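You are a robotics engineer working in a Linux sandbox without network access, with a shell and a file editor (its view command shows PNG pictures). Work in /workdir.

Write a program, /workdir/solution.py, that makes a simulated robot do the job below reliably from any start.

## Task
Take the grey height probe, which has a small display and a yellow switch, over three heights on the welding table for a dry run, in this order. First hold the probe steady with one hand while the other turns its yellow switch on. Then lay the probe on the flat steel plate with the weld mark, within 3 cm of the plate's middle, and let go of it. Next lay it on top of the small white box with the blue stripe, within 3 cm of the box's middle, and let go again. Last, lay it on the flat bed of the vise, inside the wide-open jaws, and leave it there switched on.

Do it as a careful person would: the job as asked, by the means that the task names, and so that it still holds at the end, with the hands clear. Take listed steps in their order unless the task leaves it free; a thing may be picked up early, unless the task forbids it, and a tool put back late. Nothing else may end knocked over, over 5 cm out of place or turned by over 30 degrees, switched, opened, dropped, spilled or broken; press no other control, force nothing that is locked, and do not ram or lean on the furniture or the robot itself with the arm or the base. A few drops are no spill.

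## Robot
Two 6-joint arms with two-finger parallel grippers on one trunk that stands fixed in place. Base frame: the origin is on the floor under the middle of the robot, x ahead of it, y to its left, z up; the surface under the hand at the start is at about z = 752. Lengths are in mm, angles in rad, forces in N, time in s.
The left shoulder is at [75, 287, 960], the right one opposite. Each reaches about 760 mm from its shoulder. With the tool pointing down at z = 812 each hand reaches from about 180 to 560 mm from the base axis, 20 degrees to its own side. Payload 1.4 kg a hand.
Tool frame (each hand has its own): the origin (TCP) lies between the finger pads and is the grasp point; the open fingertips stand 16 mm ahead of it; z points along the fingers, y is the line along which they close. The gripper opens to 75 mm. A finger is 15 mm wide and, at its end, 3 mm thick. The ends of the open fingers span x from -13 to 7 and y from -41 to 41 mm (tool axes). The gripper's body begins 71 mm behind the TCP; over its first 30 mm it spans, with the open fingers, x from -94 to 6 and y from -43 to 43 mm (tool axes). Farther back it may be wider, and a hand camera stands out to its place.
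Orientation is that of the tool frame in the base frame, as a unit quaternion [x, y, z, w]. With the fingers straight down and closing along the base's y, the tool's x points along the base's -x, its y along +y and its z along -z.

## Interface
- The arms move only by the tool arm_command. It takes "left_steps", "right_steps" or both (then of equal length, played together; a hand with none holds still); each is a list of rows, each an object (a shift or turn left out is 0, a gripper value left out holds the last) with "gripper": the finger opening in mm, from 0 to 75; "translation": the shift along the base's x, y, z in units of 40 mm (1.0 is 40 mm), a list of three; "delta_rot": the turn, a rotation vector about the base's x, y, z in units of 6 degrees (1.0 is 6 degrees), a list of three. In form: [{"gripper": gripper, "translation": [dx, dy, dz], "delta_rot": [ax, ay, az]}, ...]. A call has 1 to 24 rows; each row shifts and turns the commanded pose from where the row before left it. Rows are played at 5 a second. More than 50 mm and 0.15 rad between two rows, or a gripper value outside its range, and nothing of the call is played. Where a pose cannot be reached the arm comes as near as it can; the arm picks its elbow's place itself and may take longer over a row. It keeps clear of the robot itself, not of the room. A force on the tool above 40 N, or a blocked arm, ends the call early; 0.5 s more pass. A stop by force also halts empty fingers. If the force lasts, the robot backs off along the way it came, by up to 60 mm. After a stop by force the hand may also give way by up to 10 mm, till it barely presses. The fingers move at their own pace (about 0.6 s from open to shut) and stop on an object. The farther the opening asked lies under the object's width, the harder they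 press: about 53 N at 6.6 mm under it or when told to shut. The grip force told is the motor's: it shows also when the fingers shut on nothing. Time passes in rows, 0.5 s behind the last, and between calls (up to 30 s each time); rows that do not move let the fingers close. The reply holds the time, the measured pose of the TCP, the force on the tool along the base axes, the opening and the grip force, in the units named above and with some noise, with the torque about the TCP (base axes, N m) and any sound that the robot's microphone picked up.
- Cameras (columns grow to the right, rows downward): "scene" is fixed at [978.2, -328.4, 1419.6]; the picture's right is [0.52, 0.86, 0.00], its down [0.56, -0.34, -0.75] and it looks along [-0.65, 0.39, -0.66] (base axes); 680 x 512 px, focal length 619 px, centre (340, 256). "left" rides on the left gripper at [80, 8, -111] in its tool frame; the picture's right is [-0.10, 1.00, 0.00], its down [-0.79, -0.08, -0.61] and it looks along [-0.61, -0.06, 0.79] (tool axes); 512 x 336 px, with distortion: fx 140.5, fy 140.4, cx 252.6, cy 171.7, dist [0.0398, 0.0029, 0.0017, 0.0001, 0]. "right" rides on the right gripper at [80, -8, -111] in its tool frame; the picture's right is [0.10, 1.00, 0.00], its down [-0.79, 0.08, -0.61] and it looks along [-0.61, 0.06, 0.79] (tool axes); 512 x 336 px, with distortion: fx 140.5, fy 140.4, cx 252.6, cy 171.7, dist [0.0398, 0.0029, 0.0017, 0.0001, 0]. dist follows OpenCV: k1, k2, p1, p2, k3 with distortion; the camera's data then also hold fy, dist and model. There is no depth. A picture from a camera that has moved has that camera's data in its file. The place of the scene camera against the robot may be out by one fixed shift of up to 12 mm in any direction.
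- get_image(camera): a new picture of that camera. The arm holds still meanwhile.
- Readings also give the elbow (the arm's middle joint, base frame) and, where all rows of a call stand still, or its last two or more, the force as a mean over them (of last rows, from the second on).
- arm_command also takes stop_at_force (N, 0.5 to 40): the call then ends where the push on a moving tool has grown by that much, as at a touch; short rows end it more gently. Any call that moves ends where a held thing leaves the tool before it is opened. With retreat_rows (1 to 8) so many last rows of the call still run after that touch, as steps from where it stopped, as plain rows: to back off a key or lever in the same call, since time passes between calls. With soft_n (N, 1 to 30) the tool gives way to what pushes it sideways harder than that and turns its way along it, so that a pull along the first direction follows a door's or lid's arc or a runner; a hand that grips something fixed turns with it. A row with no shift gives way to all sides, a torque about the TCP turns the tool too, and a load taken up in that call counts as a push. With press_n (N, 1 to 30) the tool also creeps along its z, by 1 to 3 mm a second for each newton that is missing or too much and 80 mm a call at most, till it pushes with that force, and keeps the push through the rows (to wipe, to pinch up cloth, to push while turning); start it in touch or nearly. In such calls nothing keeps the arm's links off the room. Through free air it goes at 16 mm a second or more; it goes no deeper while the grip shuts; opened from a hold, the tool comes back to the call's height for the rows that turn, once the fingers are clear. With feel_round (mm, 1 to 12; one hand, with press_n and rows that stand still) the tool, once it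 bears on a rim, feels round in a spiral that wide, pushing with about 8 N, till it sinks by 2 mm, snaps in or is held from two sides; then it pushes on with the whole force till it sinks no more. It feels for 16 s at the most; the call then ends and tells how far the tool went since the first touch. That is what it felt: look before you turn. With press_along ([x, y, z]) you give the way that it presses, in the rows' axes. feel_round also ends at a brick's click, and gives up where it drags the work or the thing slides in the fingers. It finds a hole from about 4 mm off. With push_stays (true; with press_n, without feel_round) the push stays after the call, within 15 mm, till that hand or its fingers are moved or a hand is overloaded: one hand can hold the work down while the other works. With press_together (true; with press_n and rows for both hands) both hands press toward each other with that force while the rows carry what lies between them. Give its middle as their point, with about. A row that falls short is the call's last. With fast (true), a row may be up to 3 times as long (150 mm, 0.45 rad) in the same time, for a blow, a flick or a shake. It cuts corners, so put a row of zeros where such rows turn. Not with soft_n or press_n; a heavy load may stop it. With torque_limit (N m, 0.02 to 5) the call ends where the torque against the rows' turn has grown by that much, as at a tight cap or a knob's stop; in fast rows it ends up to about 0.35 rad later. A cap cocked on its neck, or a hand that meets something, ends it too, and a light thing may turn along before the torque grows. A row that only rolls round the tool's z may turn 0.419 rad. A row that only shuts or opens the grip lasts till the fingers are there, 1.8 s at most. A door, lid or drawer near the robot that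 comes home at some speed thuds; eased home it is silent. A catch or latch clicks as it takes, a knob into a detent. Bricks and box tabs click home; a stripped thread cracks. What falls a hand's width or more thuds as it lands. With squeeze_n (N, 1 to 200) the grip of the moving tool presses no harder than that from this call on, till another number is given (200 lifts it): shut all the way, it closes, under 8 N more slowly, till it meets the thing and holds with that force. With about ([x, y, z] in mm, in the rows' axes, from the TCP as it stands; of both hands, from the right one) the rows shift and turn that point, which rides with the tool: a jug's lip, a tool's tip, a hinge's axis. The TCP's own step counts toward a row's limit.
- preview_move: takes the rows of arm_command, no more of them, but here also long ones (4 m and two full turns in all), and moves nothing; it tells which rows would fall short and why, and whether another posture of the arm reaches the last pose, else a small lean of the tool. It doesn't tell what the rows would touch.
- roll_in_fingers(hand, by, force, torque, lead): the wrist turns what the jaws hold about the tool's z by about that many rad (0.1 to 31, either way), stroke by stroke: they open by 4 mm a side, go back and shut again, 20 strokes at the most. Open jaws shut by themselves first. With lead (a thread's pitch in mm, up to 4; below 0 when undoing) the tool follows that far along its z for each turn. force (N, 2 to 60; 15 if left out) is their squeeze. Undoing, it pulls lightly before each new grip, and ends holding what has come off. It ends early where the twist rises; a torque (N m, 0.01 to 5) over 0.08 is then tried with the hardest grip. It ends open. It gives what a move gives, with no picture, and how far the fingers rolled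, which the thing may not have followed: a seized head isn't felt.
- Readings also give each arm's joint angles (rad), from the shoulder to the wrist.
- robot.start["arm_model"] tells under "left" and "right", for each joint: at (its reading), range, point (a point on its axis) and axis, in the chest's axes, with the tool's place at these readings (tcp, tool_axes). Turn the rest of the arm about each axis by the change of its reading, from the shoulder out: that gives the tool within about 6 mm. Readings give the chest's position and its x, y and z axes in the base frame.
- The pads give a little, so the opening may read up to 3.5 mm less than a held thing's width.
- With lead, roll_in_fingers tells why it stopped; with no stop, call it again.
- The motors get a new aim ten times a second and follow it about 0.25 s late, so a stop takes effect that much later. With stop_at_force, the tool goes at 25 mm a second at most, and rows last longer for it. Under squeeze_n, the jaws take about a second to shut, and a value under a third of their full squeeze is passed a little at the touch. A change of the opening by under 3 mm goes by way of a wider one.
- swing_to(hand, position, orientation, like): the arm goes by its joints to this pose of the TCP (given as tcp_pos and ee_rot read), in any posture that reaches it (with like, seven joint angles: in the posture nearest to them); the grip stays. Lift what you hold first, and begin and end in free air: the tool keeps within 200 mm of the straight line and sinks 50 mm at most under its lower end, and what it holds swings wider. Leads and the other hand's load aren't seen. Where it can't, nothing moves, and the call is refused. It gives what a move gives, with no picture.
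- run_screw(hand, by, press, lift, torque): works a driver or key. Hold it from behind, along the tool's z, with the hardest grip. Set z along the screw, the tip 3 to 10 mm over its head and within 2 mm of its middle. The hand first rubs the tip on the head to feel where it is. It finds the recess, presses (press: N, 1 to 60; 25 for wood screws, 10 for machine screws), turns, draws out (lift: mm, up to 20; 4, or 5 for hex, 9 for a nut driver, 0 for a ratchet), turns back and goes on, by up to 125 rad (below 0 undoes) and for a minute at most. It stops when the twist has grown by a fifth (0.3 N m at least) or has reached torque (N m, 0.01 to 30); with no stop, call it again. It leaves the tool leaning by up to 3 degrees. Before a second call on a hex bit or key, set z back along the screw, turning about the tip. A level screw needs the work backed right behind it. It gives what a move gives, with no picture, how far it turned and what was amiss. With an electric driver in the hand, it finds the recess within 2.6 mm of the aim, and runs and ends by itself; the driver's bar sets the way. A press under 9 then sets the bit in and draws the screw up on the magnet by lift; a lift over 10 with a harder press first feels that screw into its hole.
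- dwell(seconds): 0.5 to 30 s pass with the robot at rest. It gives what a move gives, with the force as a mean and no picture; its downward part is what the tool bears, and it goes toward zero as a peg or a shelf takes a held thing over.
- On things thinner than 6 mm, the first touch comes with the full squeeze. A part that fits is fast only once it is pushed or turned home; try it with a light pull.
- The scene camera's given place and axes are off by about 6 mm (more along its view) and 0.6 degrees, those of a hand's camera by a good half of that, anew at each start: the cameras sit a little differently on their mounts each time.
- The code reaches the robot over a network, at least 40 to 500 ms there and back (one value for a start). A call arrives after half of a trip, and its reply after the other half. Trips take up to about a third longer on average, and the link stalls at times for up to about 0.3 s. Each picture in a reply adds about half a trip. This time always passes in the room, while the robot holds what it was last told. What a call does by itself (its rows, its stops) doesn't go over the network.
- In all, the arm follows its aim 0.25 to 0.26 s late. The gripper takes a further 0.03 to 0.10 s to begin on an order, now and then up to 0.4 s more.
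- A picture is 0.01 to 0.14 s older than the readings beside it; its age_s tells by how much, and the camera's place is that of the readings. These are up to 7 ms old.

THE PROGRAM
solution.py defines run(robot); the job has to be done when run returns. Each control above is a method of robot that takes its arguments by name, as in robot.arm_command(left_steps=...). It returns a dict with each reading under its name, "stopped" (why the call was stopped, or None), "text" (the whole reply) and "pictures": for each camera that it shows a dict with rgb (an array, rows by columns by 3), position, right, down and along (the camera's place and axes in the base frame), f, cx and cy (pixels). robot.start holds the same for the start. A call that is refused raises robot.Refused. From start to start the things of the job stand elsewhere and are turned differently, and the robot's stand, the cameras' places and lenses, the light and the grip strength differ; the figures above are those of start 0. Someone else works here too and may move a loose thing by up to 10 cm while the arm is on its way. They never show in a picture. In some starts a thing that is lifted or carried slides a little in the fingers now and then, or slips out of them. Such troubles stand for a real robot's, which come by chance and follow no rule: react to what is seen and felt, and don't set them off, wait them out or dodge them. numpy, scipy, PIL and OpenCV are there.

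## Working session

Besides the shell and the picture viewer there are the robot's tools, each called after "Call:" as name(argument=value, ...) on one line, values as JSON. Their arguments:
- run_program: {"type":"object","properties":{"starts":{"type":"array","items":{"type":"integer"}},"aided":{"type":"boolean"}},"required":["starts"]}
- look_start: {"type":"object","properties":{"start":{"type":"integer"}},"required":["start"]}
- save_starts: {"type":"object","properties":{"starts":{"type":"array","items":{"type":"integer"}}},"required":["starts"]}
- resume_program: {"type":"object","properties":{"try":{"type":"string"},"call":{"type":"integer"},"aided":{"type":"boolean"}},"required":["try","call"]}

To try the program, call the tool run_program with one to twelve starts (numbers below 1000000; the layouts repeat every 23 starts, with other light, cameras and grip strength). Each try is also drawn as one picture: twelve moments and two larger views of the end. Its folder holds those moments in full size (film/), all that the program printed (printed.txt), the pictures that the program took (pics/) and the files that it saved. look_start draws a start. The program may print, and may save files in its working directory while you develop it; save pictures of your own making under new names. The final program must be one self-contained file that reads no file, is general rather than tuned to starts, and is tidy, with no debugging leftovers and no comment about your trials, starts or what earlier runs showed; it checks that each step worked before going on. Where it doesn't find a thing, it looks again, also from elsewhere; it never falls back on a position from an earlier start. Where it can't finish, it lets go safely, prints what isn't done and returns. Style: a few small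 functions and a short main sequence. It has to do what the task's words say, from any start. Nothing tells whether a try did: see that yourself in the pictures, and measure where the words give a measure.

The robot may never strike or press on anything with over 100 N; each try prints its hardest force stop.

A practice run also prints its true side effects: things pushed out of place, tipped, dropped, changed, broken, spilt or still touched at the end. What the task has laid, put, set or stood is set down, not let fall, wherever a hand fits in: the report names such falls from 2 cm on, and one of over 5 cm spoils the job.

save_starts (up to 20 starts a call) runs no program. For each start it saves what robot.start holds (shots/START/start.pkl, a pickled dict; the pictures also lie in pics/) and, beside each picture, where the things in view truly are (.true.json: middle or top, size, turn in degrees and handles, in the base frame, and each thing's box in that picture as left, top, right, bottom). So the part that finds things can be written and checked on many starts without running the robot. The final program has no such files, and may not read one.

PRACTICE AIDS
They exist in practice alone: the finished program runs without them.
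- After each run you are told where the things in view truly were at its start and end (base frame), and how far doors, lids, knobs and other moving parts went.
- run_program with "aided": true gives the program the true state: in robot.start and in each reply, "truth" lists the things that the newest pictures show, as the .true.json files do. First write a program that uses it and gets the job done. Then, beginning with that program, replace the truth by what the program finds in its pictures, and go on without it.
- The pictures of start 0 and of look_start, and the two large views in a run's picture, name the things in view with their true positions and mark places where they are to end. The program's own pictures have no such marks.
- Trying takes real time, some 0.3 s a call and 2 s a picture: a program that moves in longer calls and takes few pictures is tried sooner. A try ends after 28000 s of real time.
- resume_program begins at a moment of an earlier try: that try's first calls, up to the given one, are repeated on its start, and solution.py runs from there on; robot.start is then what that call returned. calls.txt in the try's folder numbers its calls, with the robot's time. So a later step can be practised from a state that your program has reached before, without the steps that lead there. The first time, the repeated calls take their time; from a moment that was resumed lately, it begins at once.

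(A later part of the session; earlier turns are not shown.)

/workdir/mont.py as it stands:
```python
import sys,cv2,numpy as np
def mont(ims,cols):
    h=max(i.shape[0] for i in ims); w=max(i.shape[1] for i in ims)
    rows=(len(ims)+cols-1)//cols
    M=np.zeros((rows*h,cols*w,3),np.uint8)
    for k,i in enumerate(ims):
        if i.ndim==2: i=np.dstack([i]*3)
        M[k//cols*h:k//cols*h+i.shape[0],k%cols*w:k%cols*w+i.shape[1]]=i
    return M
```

View /workdir/tmp/m0.png

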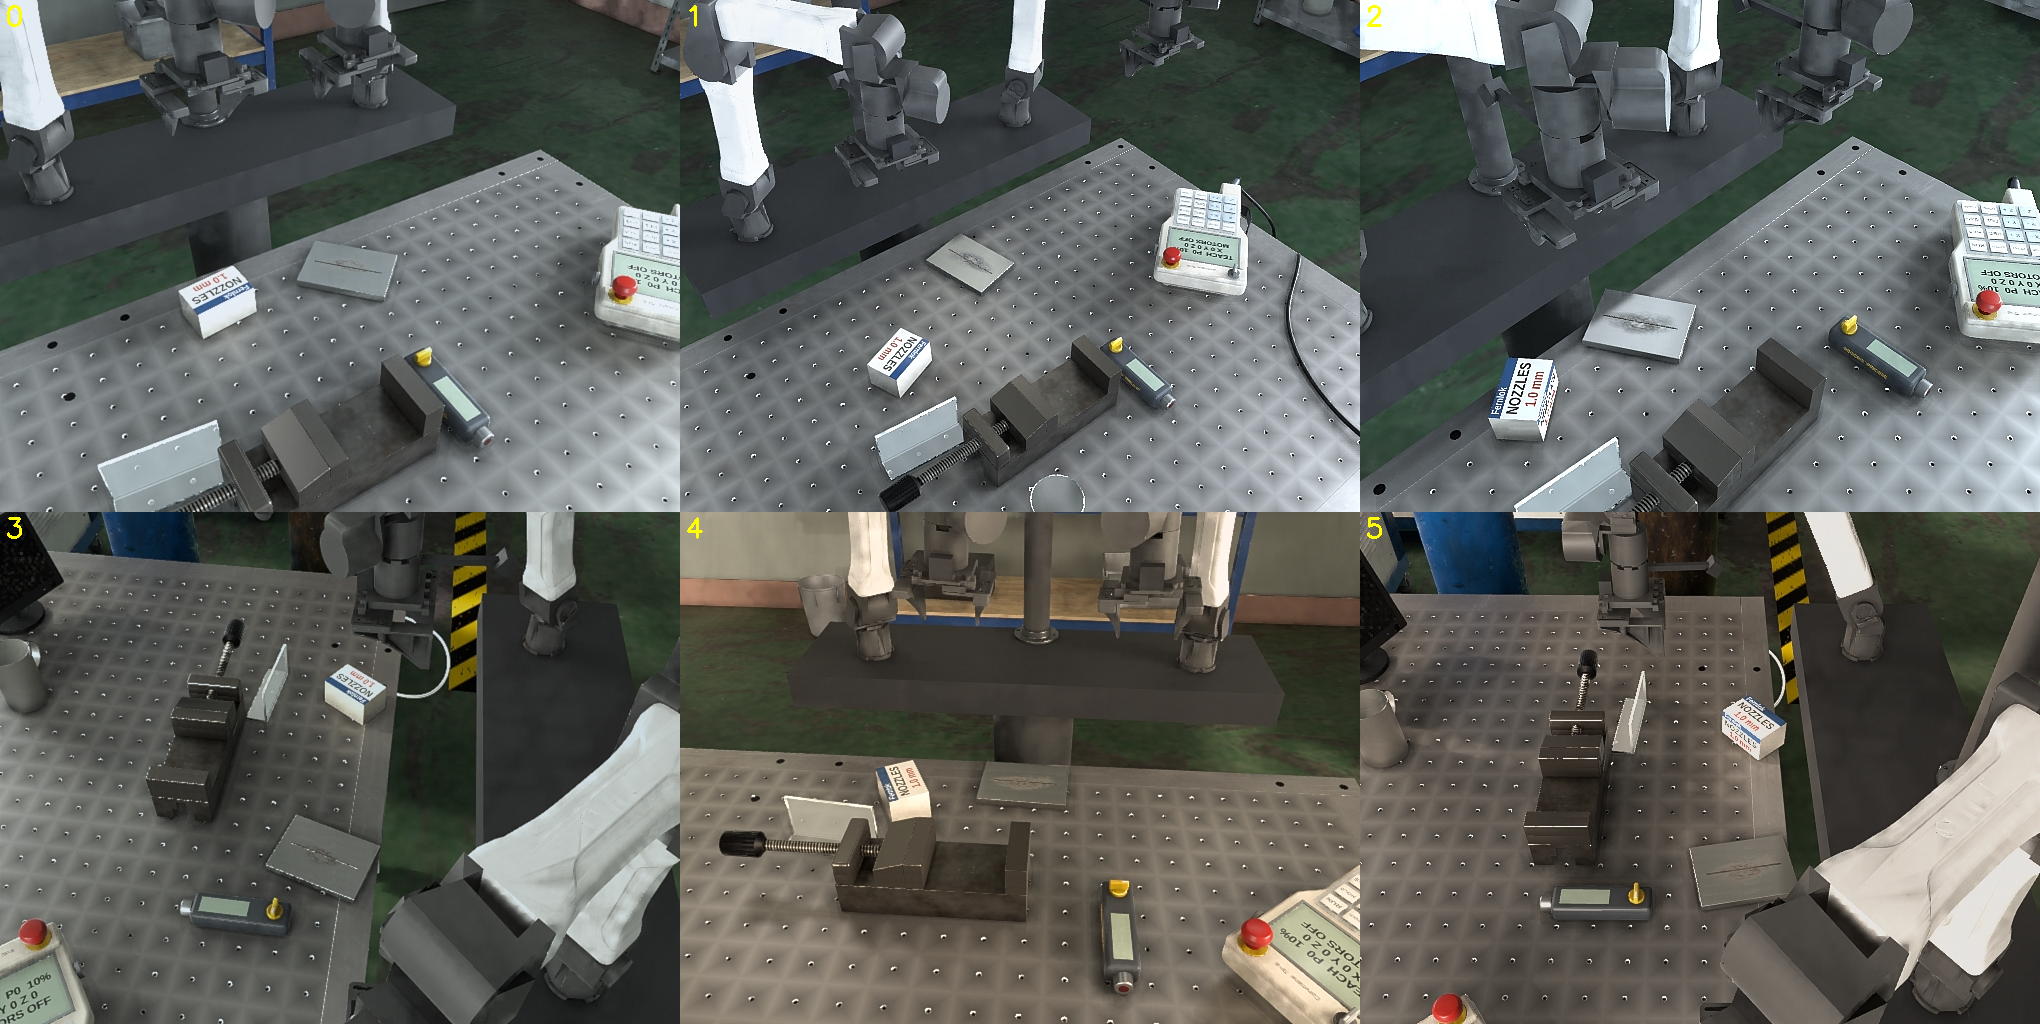

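View /workdir/tmp/m1.png

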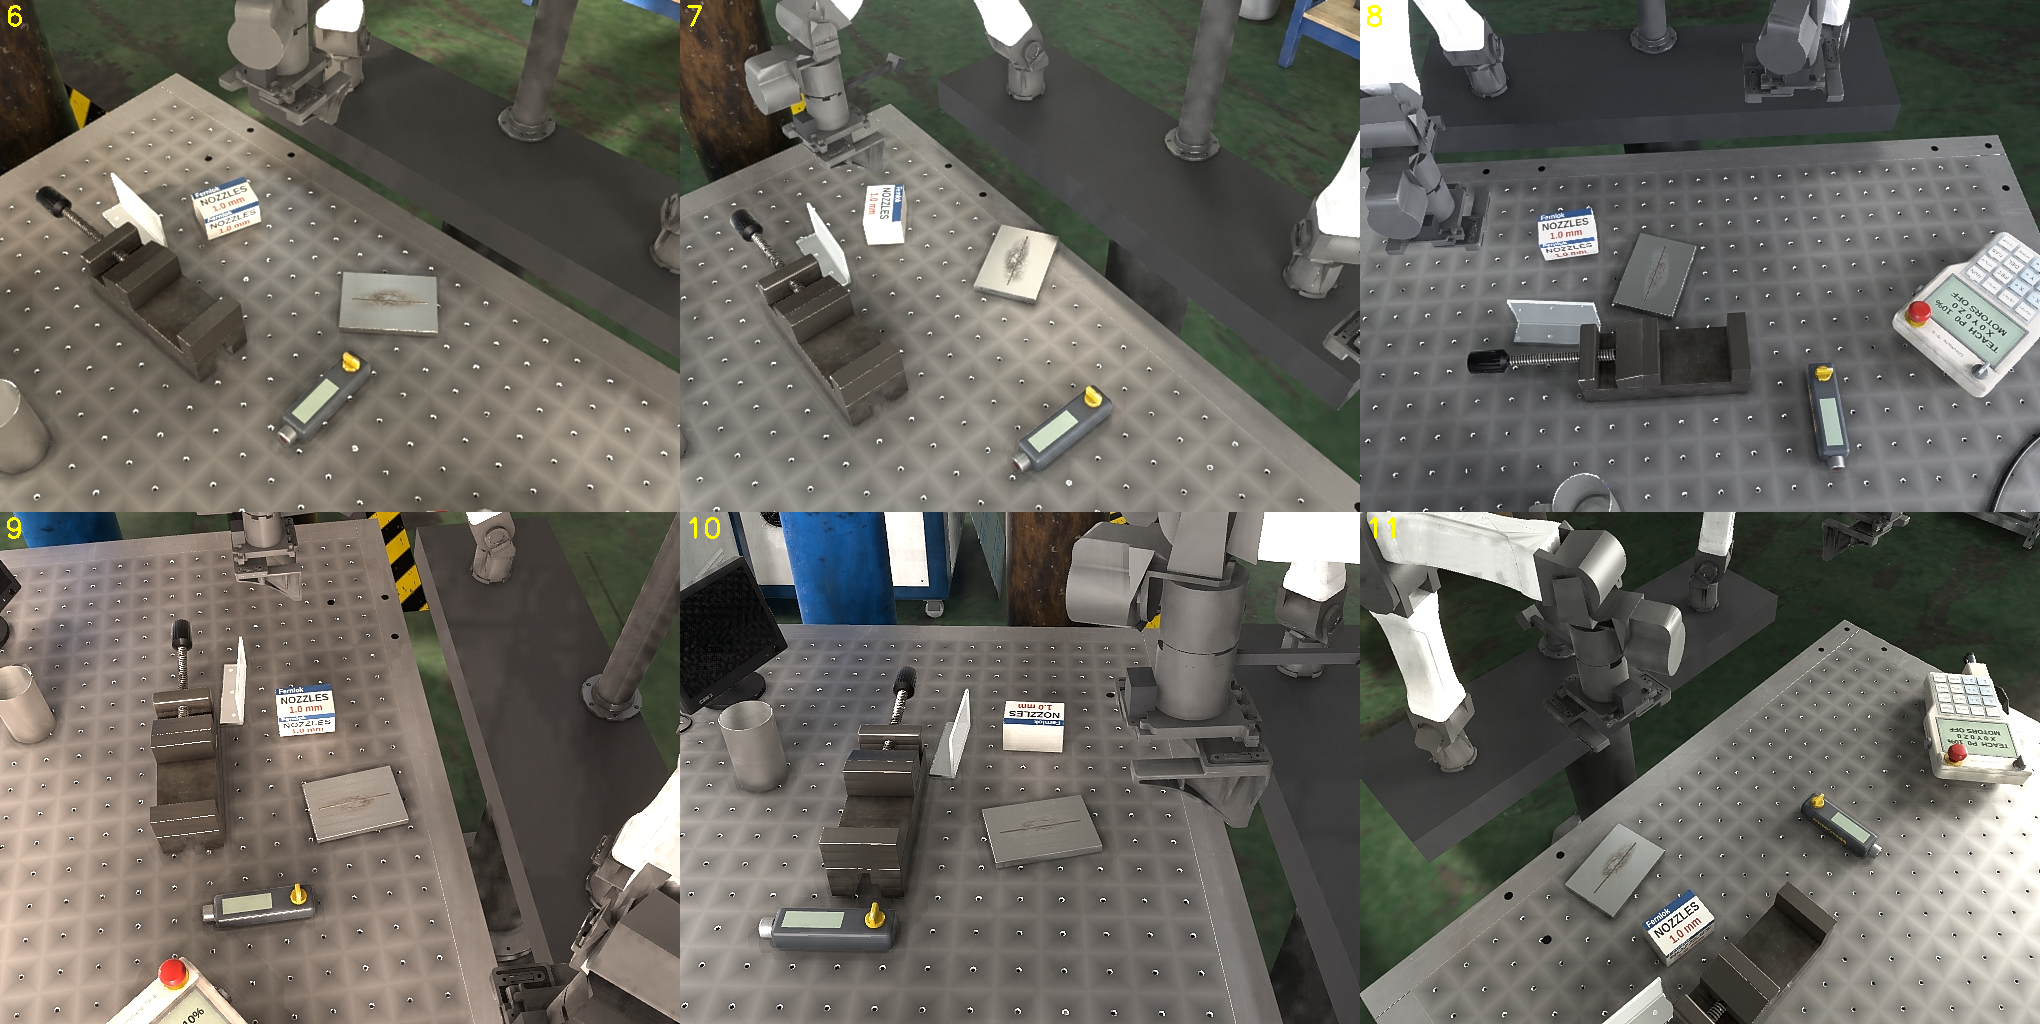

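View /workdir/tmp/m2.png

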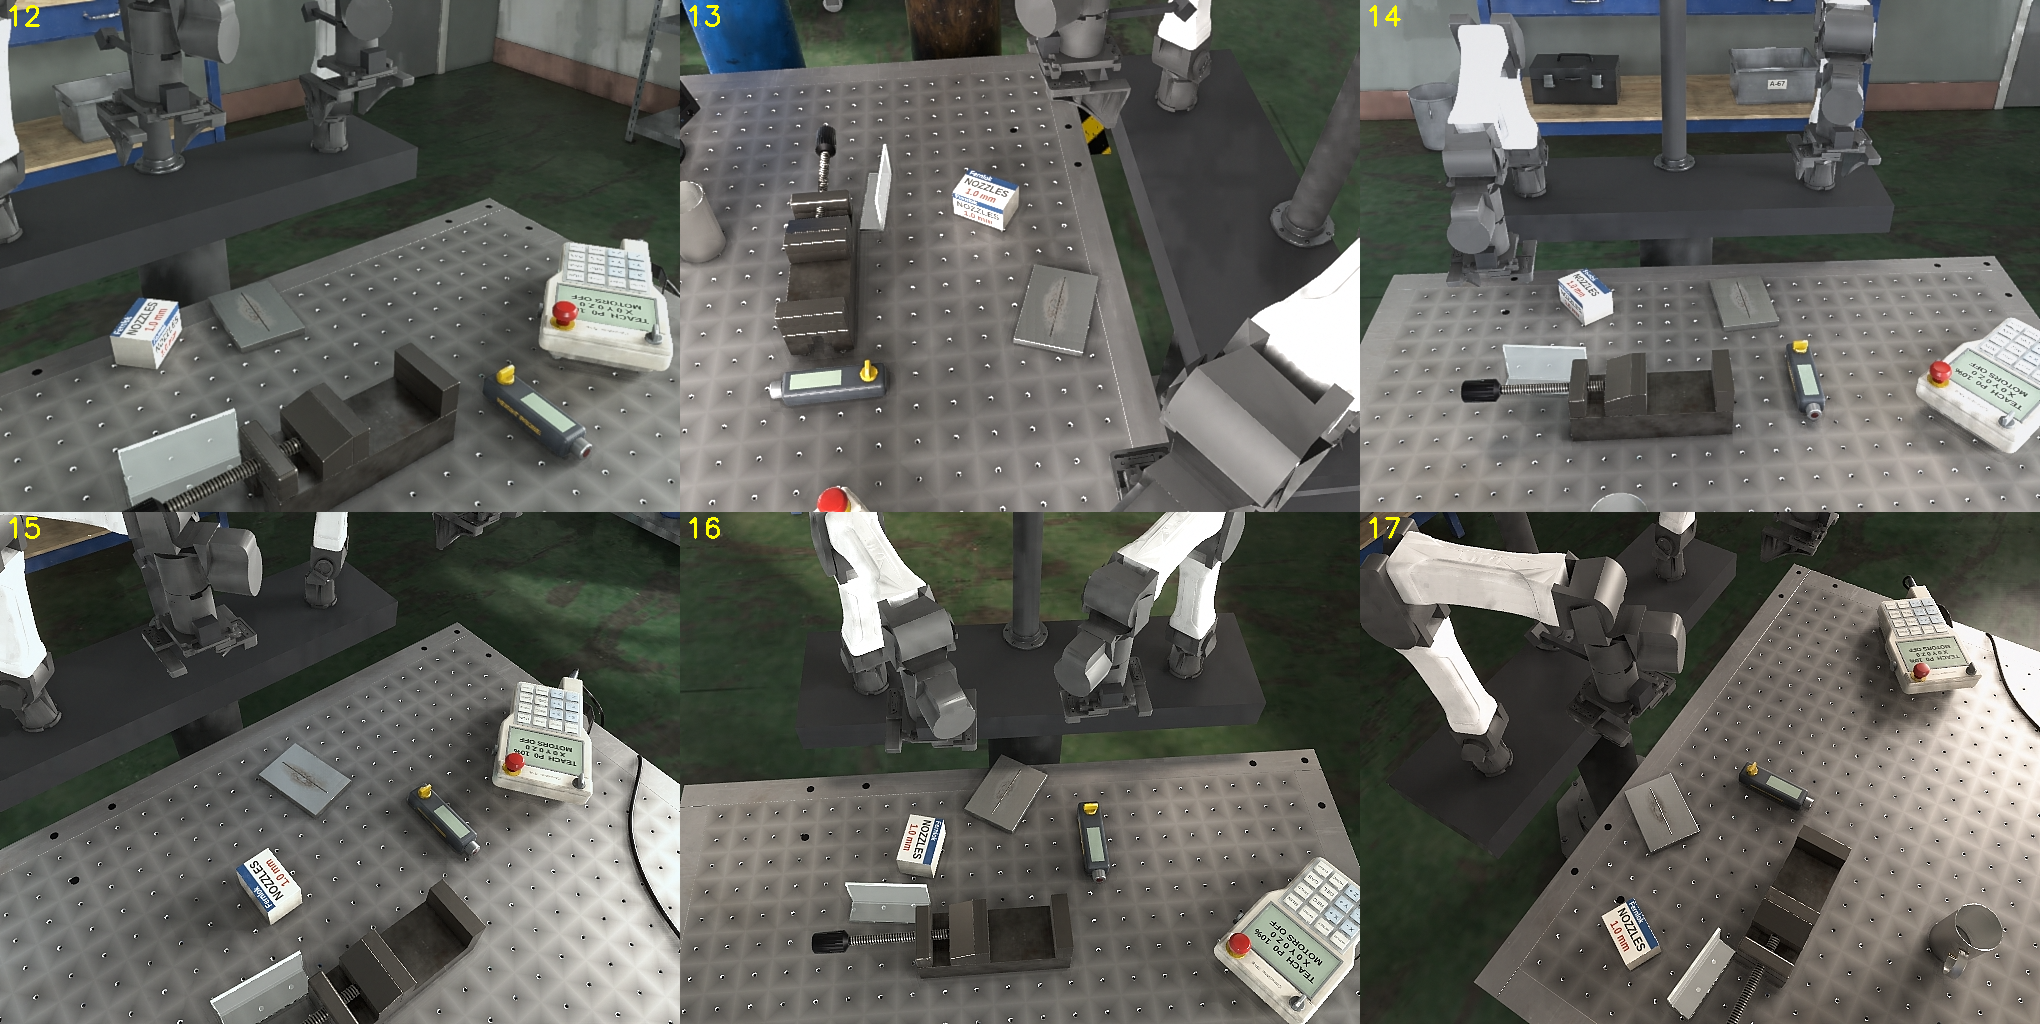

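View /workdir/tmp/m3.png

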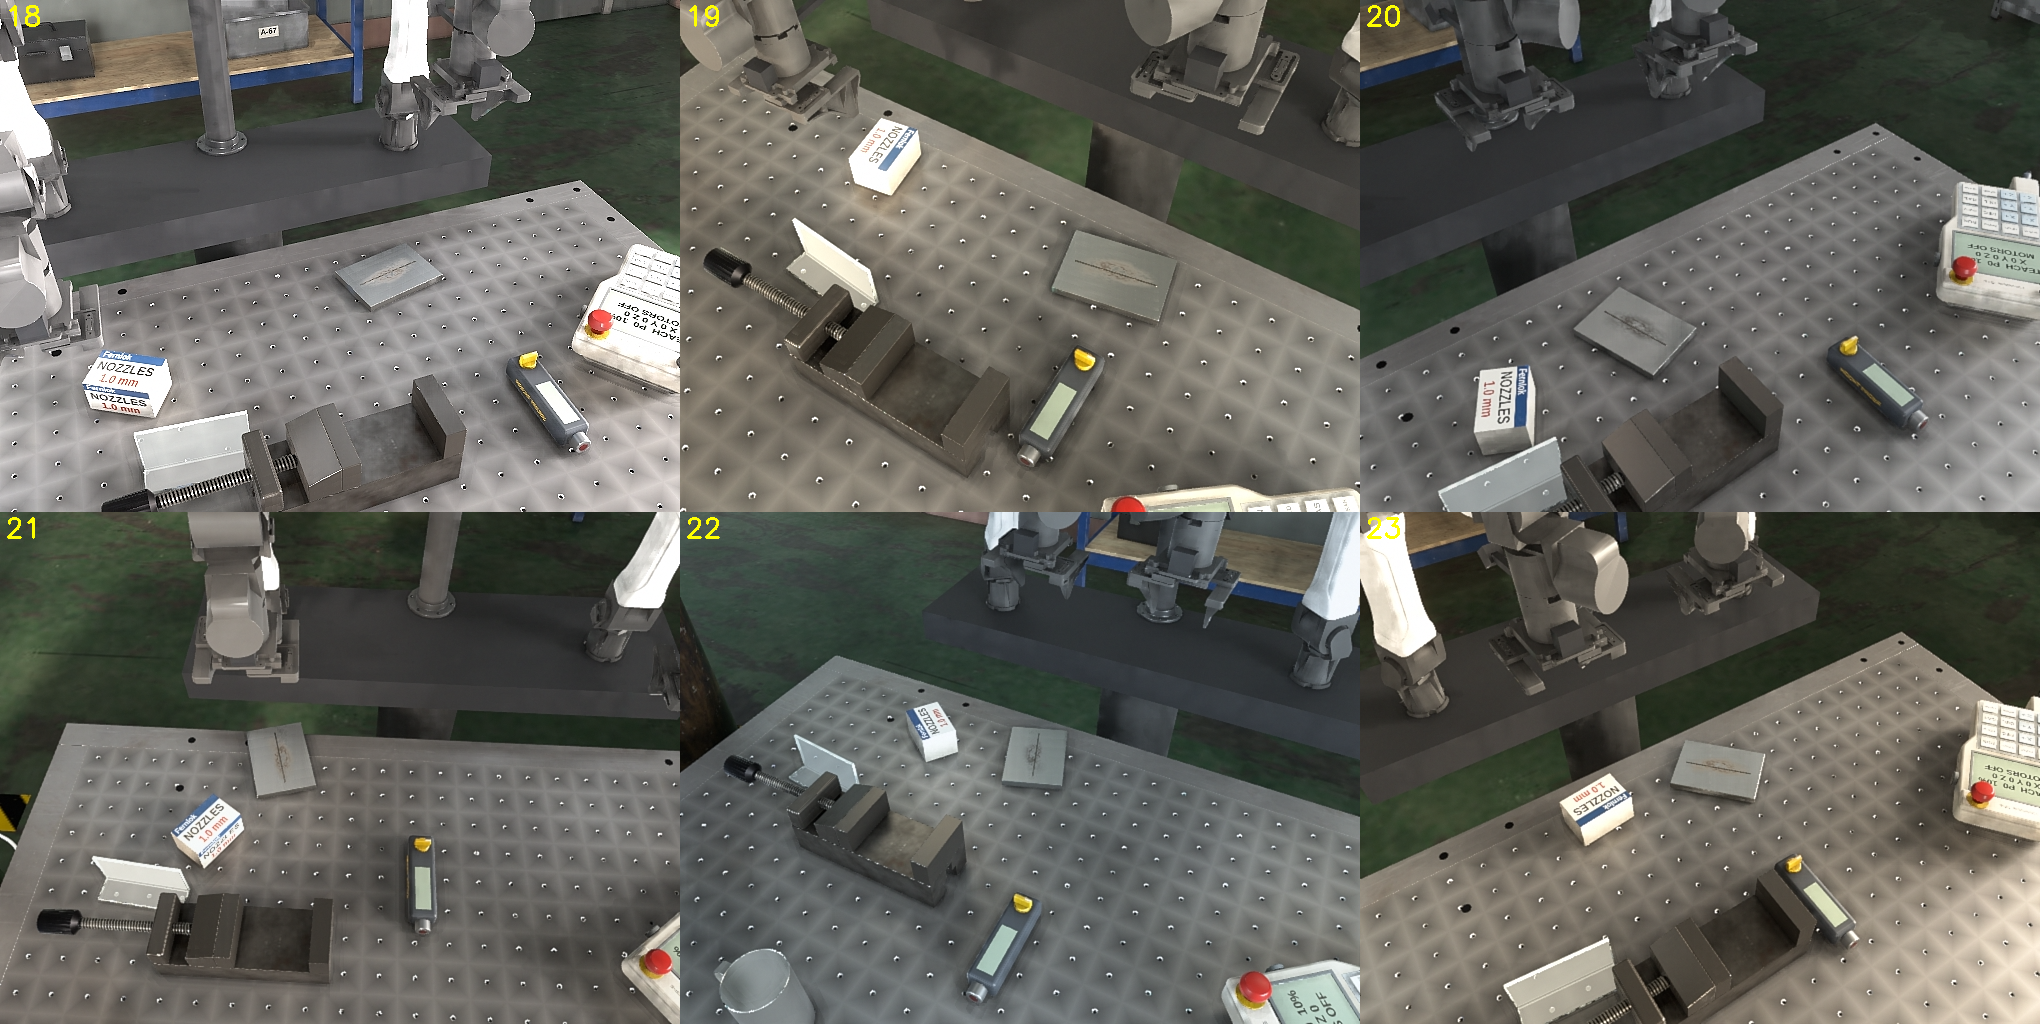

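```bash
cd /workdir; python3 -c "
from mont import *
import json
ims=[]
for s in [4,10,12,19,18,8]:
    i=cv2.imread(f'shots/{s}/pics/000_scene.png')
    t=json.load(open(f'shots/{s}/pics/000_scene.true.json'))['things'][0]['box']
    cx,cy=(t[0]+t[2])//2,(t[1]+t[3])//2
    i=cv2.copyMakeBorder(i,100,100,100,100,0)
    ims.append(cv2.resize(i[cy+100-75:cy+175,cx+100-80:cx+180],None,fx=4,fy=4,interpolation=cv2.INTER_CUBIC))
cv2.imwrite('tmp/a.png',mont(ims,3))
ims=[]
for s,(x,y) in [(10,(480,190)),(4,(270,60)),(12,(160,90)),(2,(220,150)),(18,(40,270)),(11,(240,160))]:
    i=cv2.imread(f'shots/{s}/pics/000_scene.png')
    i=cv2.copyMakeBorder(i,200,200,200,200,0)
    i=(255*(i/255.)**0.6).astype(np.uint8)
    ims.append(cv2.resize(i[y+200-140:y+340,x+200-130:x+330],None,fx=2.3,fy=2.3,interpolation=cv2.INTER_CUBIC))
cv2.imwrite('tmp/b.png',mont(ims,3))
"
```

```text
(no output)
```

View /workdir/tmp/a.png

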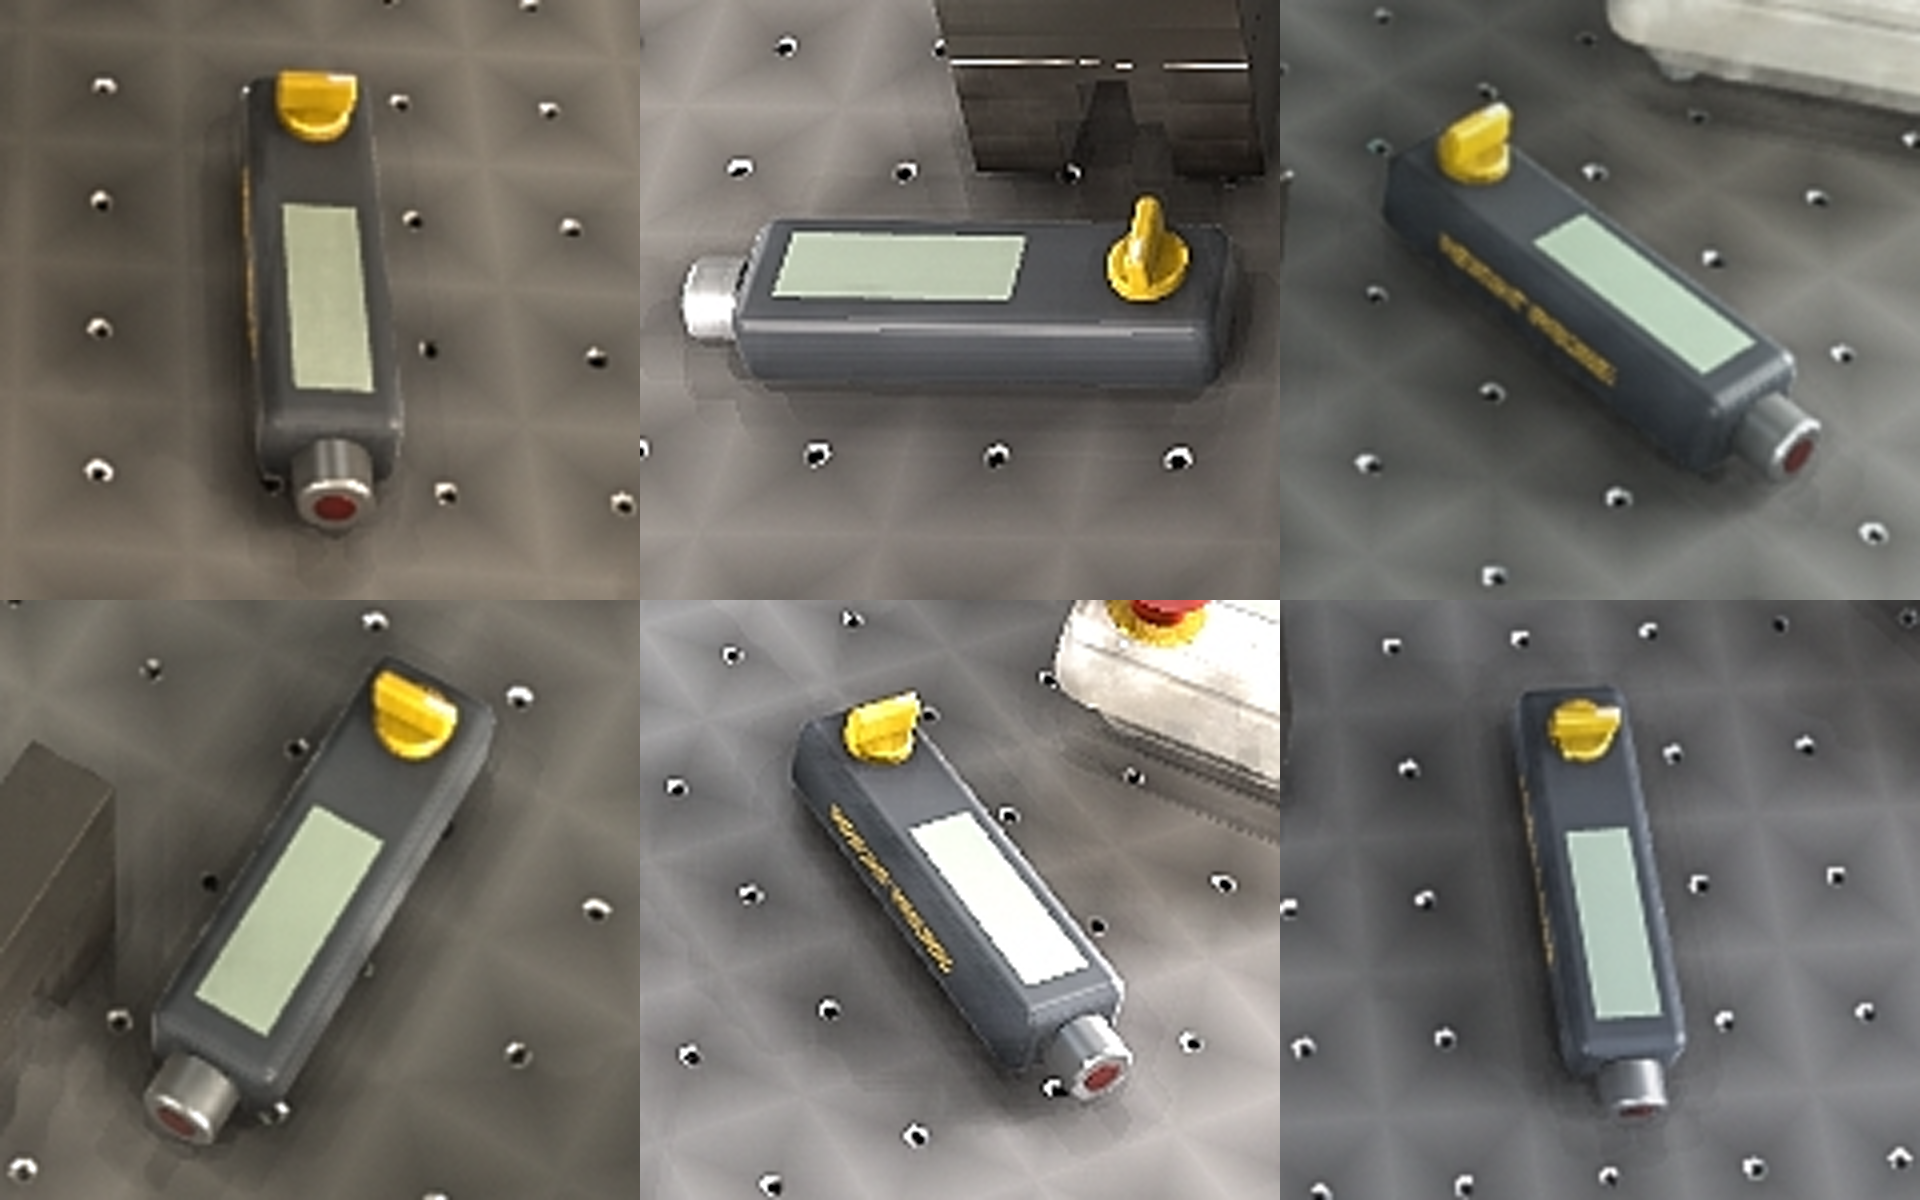

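View /workdir/tmp/b.png

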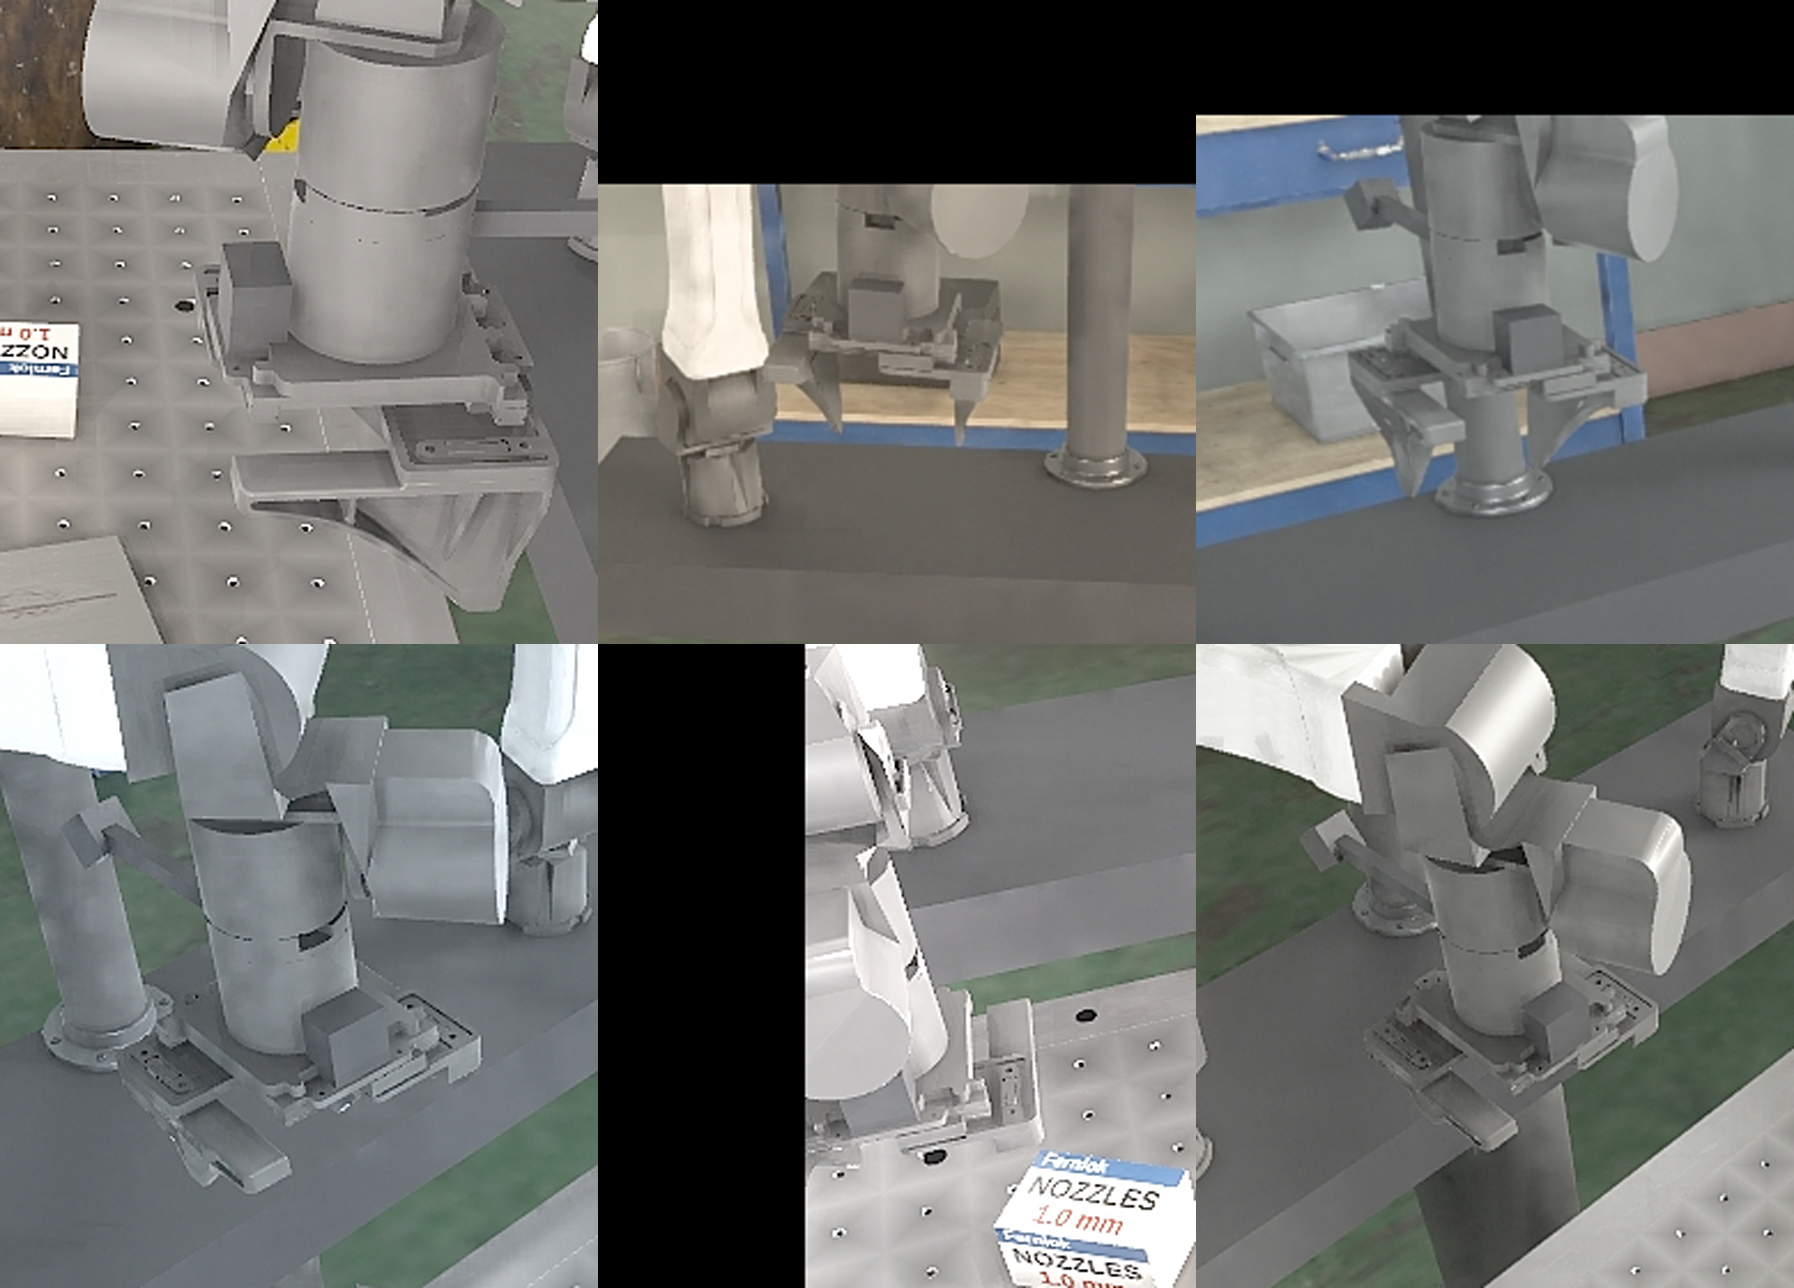

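```bash
cd /workdir; python3 -c "
import json,pickle,numpy as np
from scipy.spatial.transform import Rotation as R
np.set_printoptions(precision=3,suppress=True,linewidth=200)
for s in range(0,26):
    d=pickle.load(open(f'shots/{s}/start.pkl','rb'))
    for h in ['left']:
        p=d['pictures'][h]; Rm=R.from_quat(d[h+'_ee_rot']).as_matrix(); t=np.array(d[h+'_tcp_pos'])
        print(s,(Rm.T@(p['position']-t)).round(),(Rm.T@p['along']).round(2),(Rm.T@p['right']).round(2),p['rgb'].shape[:2],p['f'],p['cx'],p['cy'],p.get('model'),p.get('dist'), d['pictures']['scene']['rgb'].shape[:2], d['pictures']['scene'].get('dist'), d['left_elbow'], d['arm_model']['left']['point'][0])
"
python3 -c "
from mont import *
ims=[]
for s in [1,2,3,4,8,10,12,18,22]:
    i=cv2.imread(f'shots/{s}/pics/000_left.png'); cv2.putText(i,str(s),(5,25),0,0.9,(0,255,255),2); ims.append(i)
cv2.imwrite(f'tmp/a.png',mont(ims,3))
"
```

```text
0 [  80.    8. -110.] [-0.61 -0.06  0.79] [-0.1  1.   0. ] (336, 512) 140.5 252.6 171.7 radial [0.04  0.003 0.002 0.    0.   ] (512, 680) None [107.6, 264.7, 1222.7] [60.0, 300.0, -40.9]
1 [  81.    8. -110.] [-0.61 -0.06  0.79] [-0.1  1.   0. ] (336, 512) 140.5 252.6 171.7 radial [0.04  0.003 0.002 0.    0.   ] (512, 680) None [93.6, 326.5, 1223.7] [60.0, 300.0, -40.9]
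2 [  80.    8. -110.] [-0.61 -0.06  0.79] [-0.1  1.  -0. ] (336, 512) 140.5 252.6 171.7 radial [0.04  0.003 0.002 0.    0.   ] (512, 680) None [111.5, 290.5, 1223.0] [60.0, 300.0, -40.9]
3 [  81.    8. -110.] [-0.61 -0.06  0.79] [-0.1  1.   0. ] (336, 512) 140.5 252.6 171.7 radial [0.04  0.003 0.002 0.    0.   ] (512, 680) None [86.3, 318.5, 1224.8] [60.0, 300.0, -40.9]
4 [  81.    8. -110.] [-0.61 -0.06  0.79] [-0.1  1.   0. ] (336, 512) 140.5 252.6 171.7 radial [0.04  0.003 0.002 0.    0.   ] (512, 680) None [112.3, 272.0, 1217.8] [60.0, 300.0, -40.9]
5 [  80.    8. -110.] [-0.61 -0.06  0.79] [-0.1  1.  -0. ] (336, 512) 140.5 252.6 171.7 radial [0.04  0.003 0.002 0.    0.   ] (512, 680) None [88.3, 326.1, 1222.9] [60.0, 300.0, -40.9]
6 [  82.    8. -108.] [-0.61 -0.06  0.79] [-0.1  1.   0. ] (336, 512) 140.5 252.6 171.7 radial [0.04  0.003 0.002 0.    0.   ] (512, 680) None [99.1, 320.7, 1222.4] [60.0, 300.0, -40.9]
7 [  81.    8. -110.] [-0.61 -0.06  0.79] [-0.1  1.  -0. ] (336, 512) 140.5 252.6 171.7 radial [0.04  0.003 0.002 0.    0.   ] (512, 680) None [94.6, 325.9, 1222.1] [60.0, 300.0, -40.9]
8 [  80.    7. -109.] [-0.61 -0.06  0.79] [-0.1  1.  -0. ] (336, 512) 140.5 252.6 171.7 radial [0.04  0.003 0.002 0.    0.   ] (512, 680) None [88.8, 287.3, 1226.9] [60.0, 300.0, -40.9]
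9 [  81.    8. -110.] [-0.61 -0.06  0.79] [-0.1  1.  -0. ] (336, 512) 140.5 252.6 171.7 radial [0.04  0.003 0.002 0.    0.   ] (512, 680) None [80.5, 319.6, 1224.0] [60.0, 300.0, -40.9]
10 [  80.    8. -110.] [-0.61 -0.06  0.79] [-0.1  1.  -0. ] (336, 512) 140.5 252.6 171.7 radial [0.04  0.003 0.002 0.    0.   ] (512, 680) None [111.7, 274.4, 1221.7] [60.0, 300.0, -40.9]
11 [  80.    7. -110.] [-0.61 -0.06  0.79] [-0.1  1.  -0. ] (336, 512) 140.5 252.6 171.7 radial [0.04  0.003 0.002 0.    0.   ] (512, 680) None [100.2, 323.7, 1223.6] [60.0, 300.0, -40.9]
12 [  80.    8. -109.] [-0.61 -0.06  0.79] [-0.1  1.   0. ] (336, 512) 140.5 252.6 171.7 radial [0.04  0.003 0.002 0.    0.   ] (512, 680) None [109.0, 276.2, 1221.4] [60.0, 300.0, -40.9]
13 [  80.    7. -110.] [-0.61 -0.06  0.79] [-0.1  1.  -0. ] (336, 512) 140.5 252.6 171.7 radial [0.04  0.003 0.002 0.    0.   ] (512, 680) None [91.2, 323.3, 1221.5] [60.0, 300.0, -40.9]
14 [  80.    8. -110.] [-0.61 -0.06  0.79] [-0.1  1.   0. ] (336, 512) 140.5 252.6 171.7 radial [0.04  0.003 0.002 0.    0.   ] (512, 680) None [118.8, 286.7, 1221.6] [60.0, 300.0, -40.9]
15 [  81.    8. -110.] [-0.61 -0.06  0.79] [-0.1  1.   0. ] (336, 512) 140.5 252.6 171.7 radial [0.04  0.003 0.002 0.    0.   ] (512, 680) None [95.5, 327.8, 1223.2] [60.0, 300.0, -40.9]
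16 [  80.    8. -110.] [-0.61 -0.06  0.79] [-0.1  1.   0. ] (336, 512) 140.5 252.6 171.7 radial [0.04  0.003 0.002 0.    0.   ] (512, 680) None [121.8, 242.6, 1218.8] [60.0, 300.0, -40.9]
17 [  81.    8. -110.] [-0.61 -0.06  0.79] [-0.1  1.  -0. ] (336, 512) 140.5 252.6 171.7 radial [0.04  0.003 0.002 0.    0.   ] (512, 680) None [102.7, 299.5, 1224.0] [60.0, 300.0, -40.9]
18 [  80.    8. -110.] [-0.61 -0.06  0.79] [-0.1  1.  -0. ] (336, 512) 140.5 252.6 171.7 radial [0.04  0.003 0.002 0.    0.   ] (512, 680) None [82.5, 295.5, 1224.1] [60.0, 300.0, -40.9]
19 [  80.    8. -110.] [-0.61 -0.06  0.79] [-0.1  1.  -0. ] (336, 512) 140.5 252.6 171.7 radial [0.04  0.003 0.002 0.    0.   ] (512, 680) None [116.4, 273.3, 1219.9] [60.0, 300.0, -40.9]
20 [  81.    8. -110.] [-0.61 -0.06  0.79] [-0.1  1.   0. ] (336, 512) 140.5 252.6 171.7 radial [0.04  0.003 0.002 0.    0.   ] (512, 680) None [113.2, 275.1, 1218.7] [60.0, 300.0, -40.9]
21 [  81.    8. -110.] [-0.61 -0.06  0.79] [-0.1  1.   0. ] (336, 512) 140.5 252.6 171.7 radial [0.04  0.003 0.002 0.    0.   ] (512, 680) None [101.3, 297.3, 1222.3] [60.0, 300.0, -40.9]
22 [  81.    8. -110.] [-0.61 -0.06  0.79] [-0.1  1.  -0. ] (336, 512) 140.5 252.6 171.7 radial [0.04  0.003 0.002 0.    0.   ] (512, 680) None [104.9, 262.4, 1221.7] [60.0, 300.0, -40.9]
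23 [  80.    8. -110.] [-0.61 -0.06  0.79] [-0.1  1.   0. ] (336, 512) 140.5 252.6 171.7 radial [0.04  0.003 0.002 0.    0.   ] (512, 680) None [111.6, 256.7, 1221.3] [60.0, 300.0, -40.9]
24 [  80.    8. -109.] [-0.61 -0.06  0.79] [-0.1  1.   0. ] (336, 512) 140.5 252.6 171.7 radial [0.04  0.003 0.002 0.    0.   ] (512, 680) None [119.7, 266.8, 1219.7] [60.0, 300.0, -40.9]
25 [  80.    8. -110.] [-0.61 -0.06  0.79] [-0.1  1.   0. ] (336, 512) 140.5 252.6 171.7 radial [0.04  0.003 0.002 0.    0.   ] (512, 680) None [90.1, 326.3, 1220.7] [60.0, 300.0, -40.9]
```

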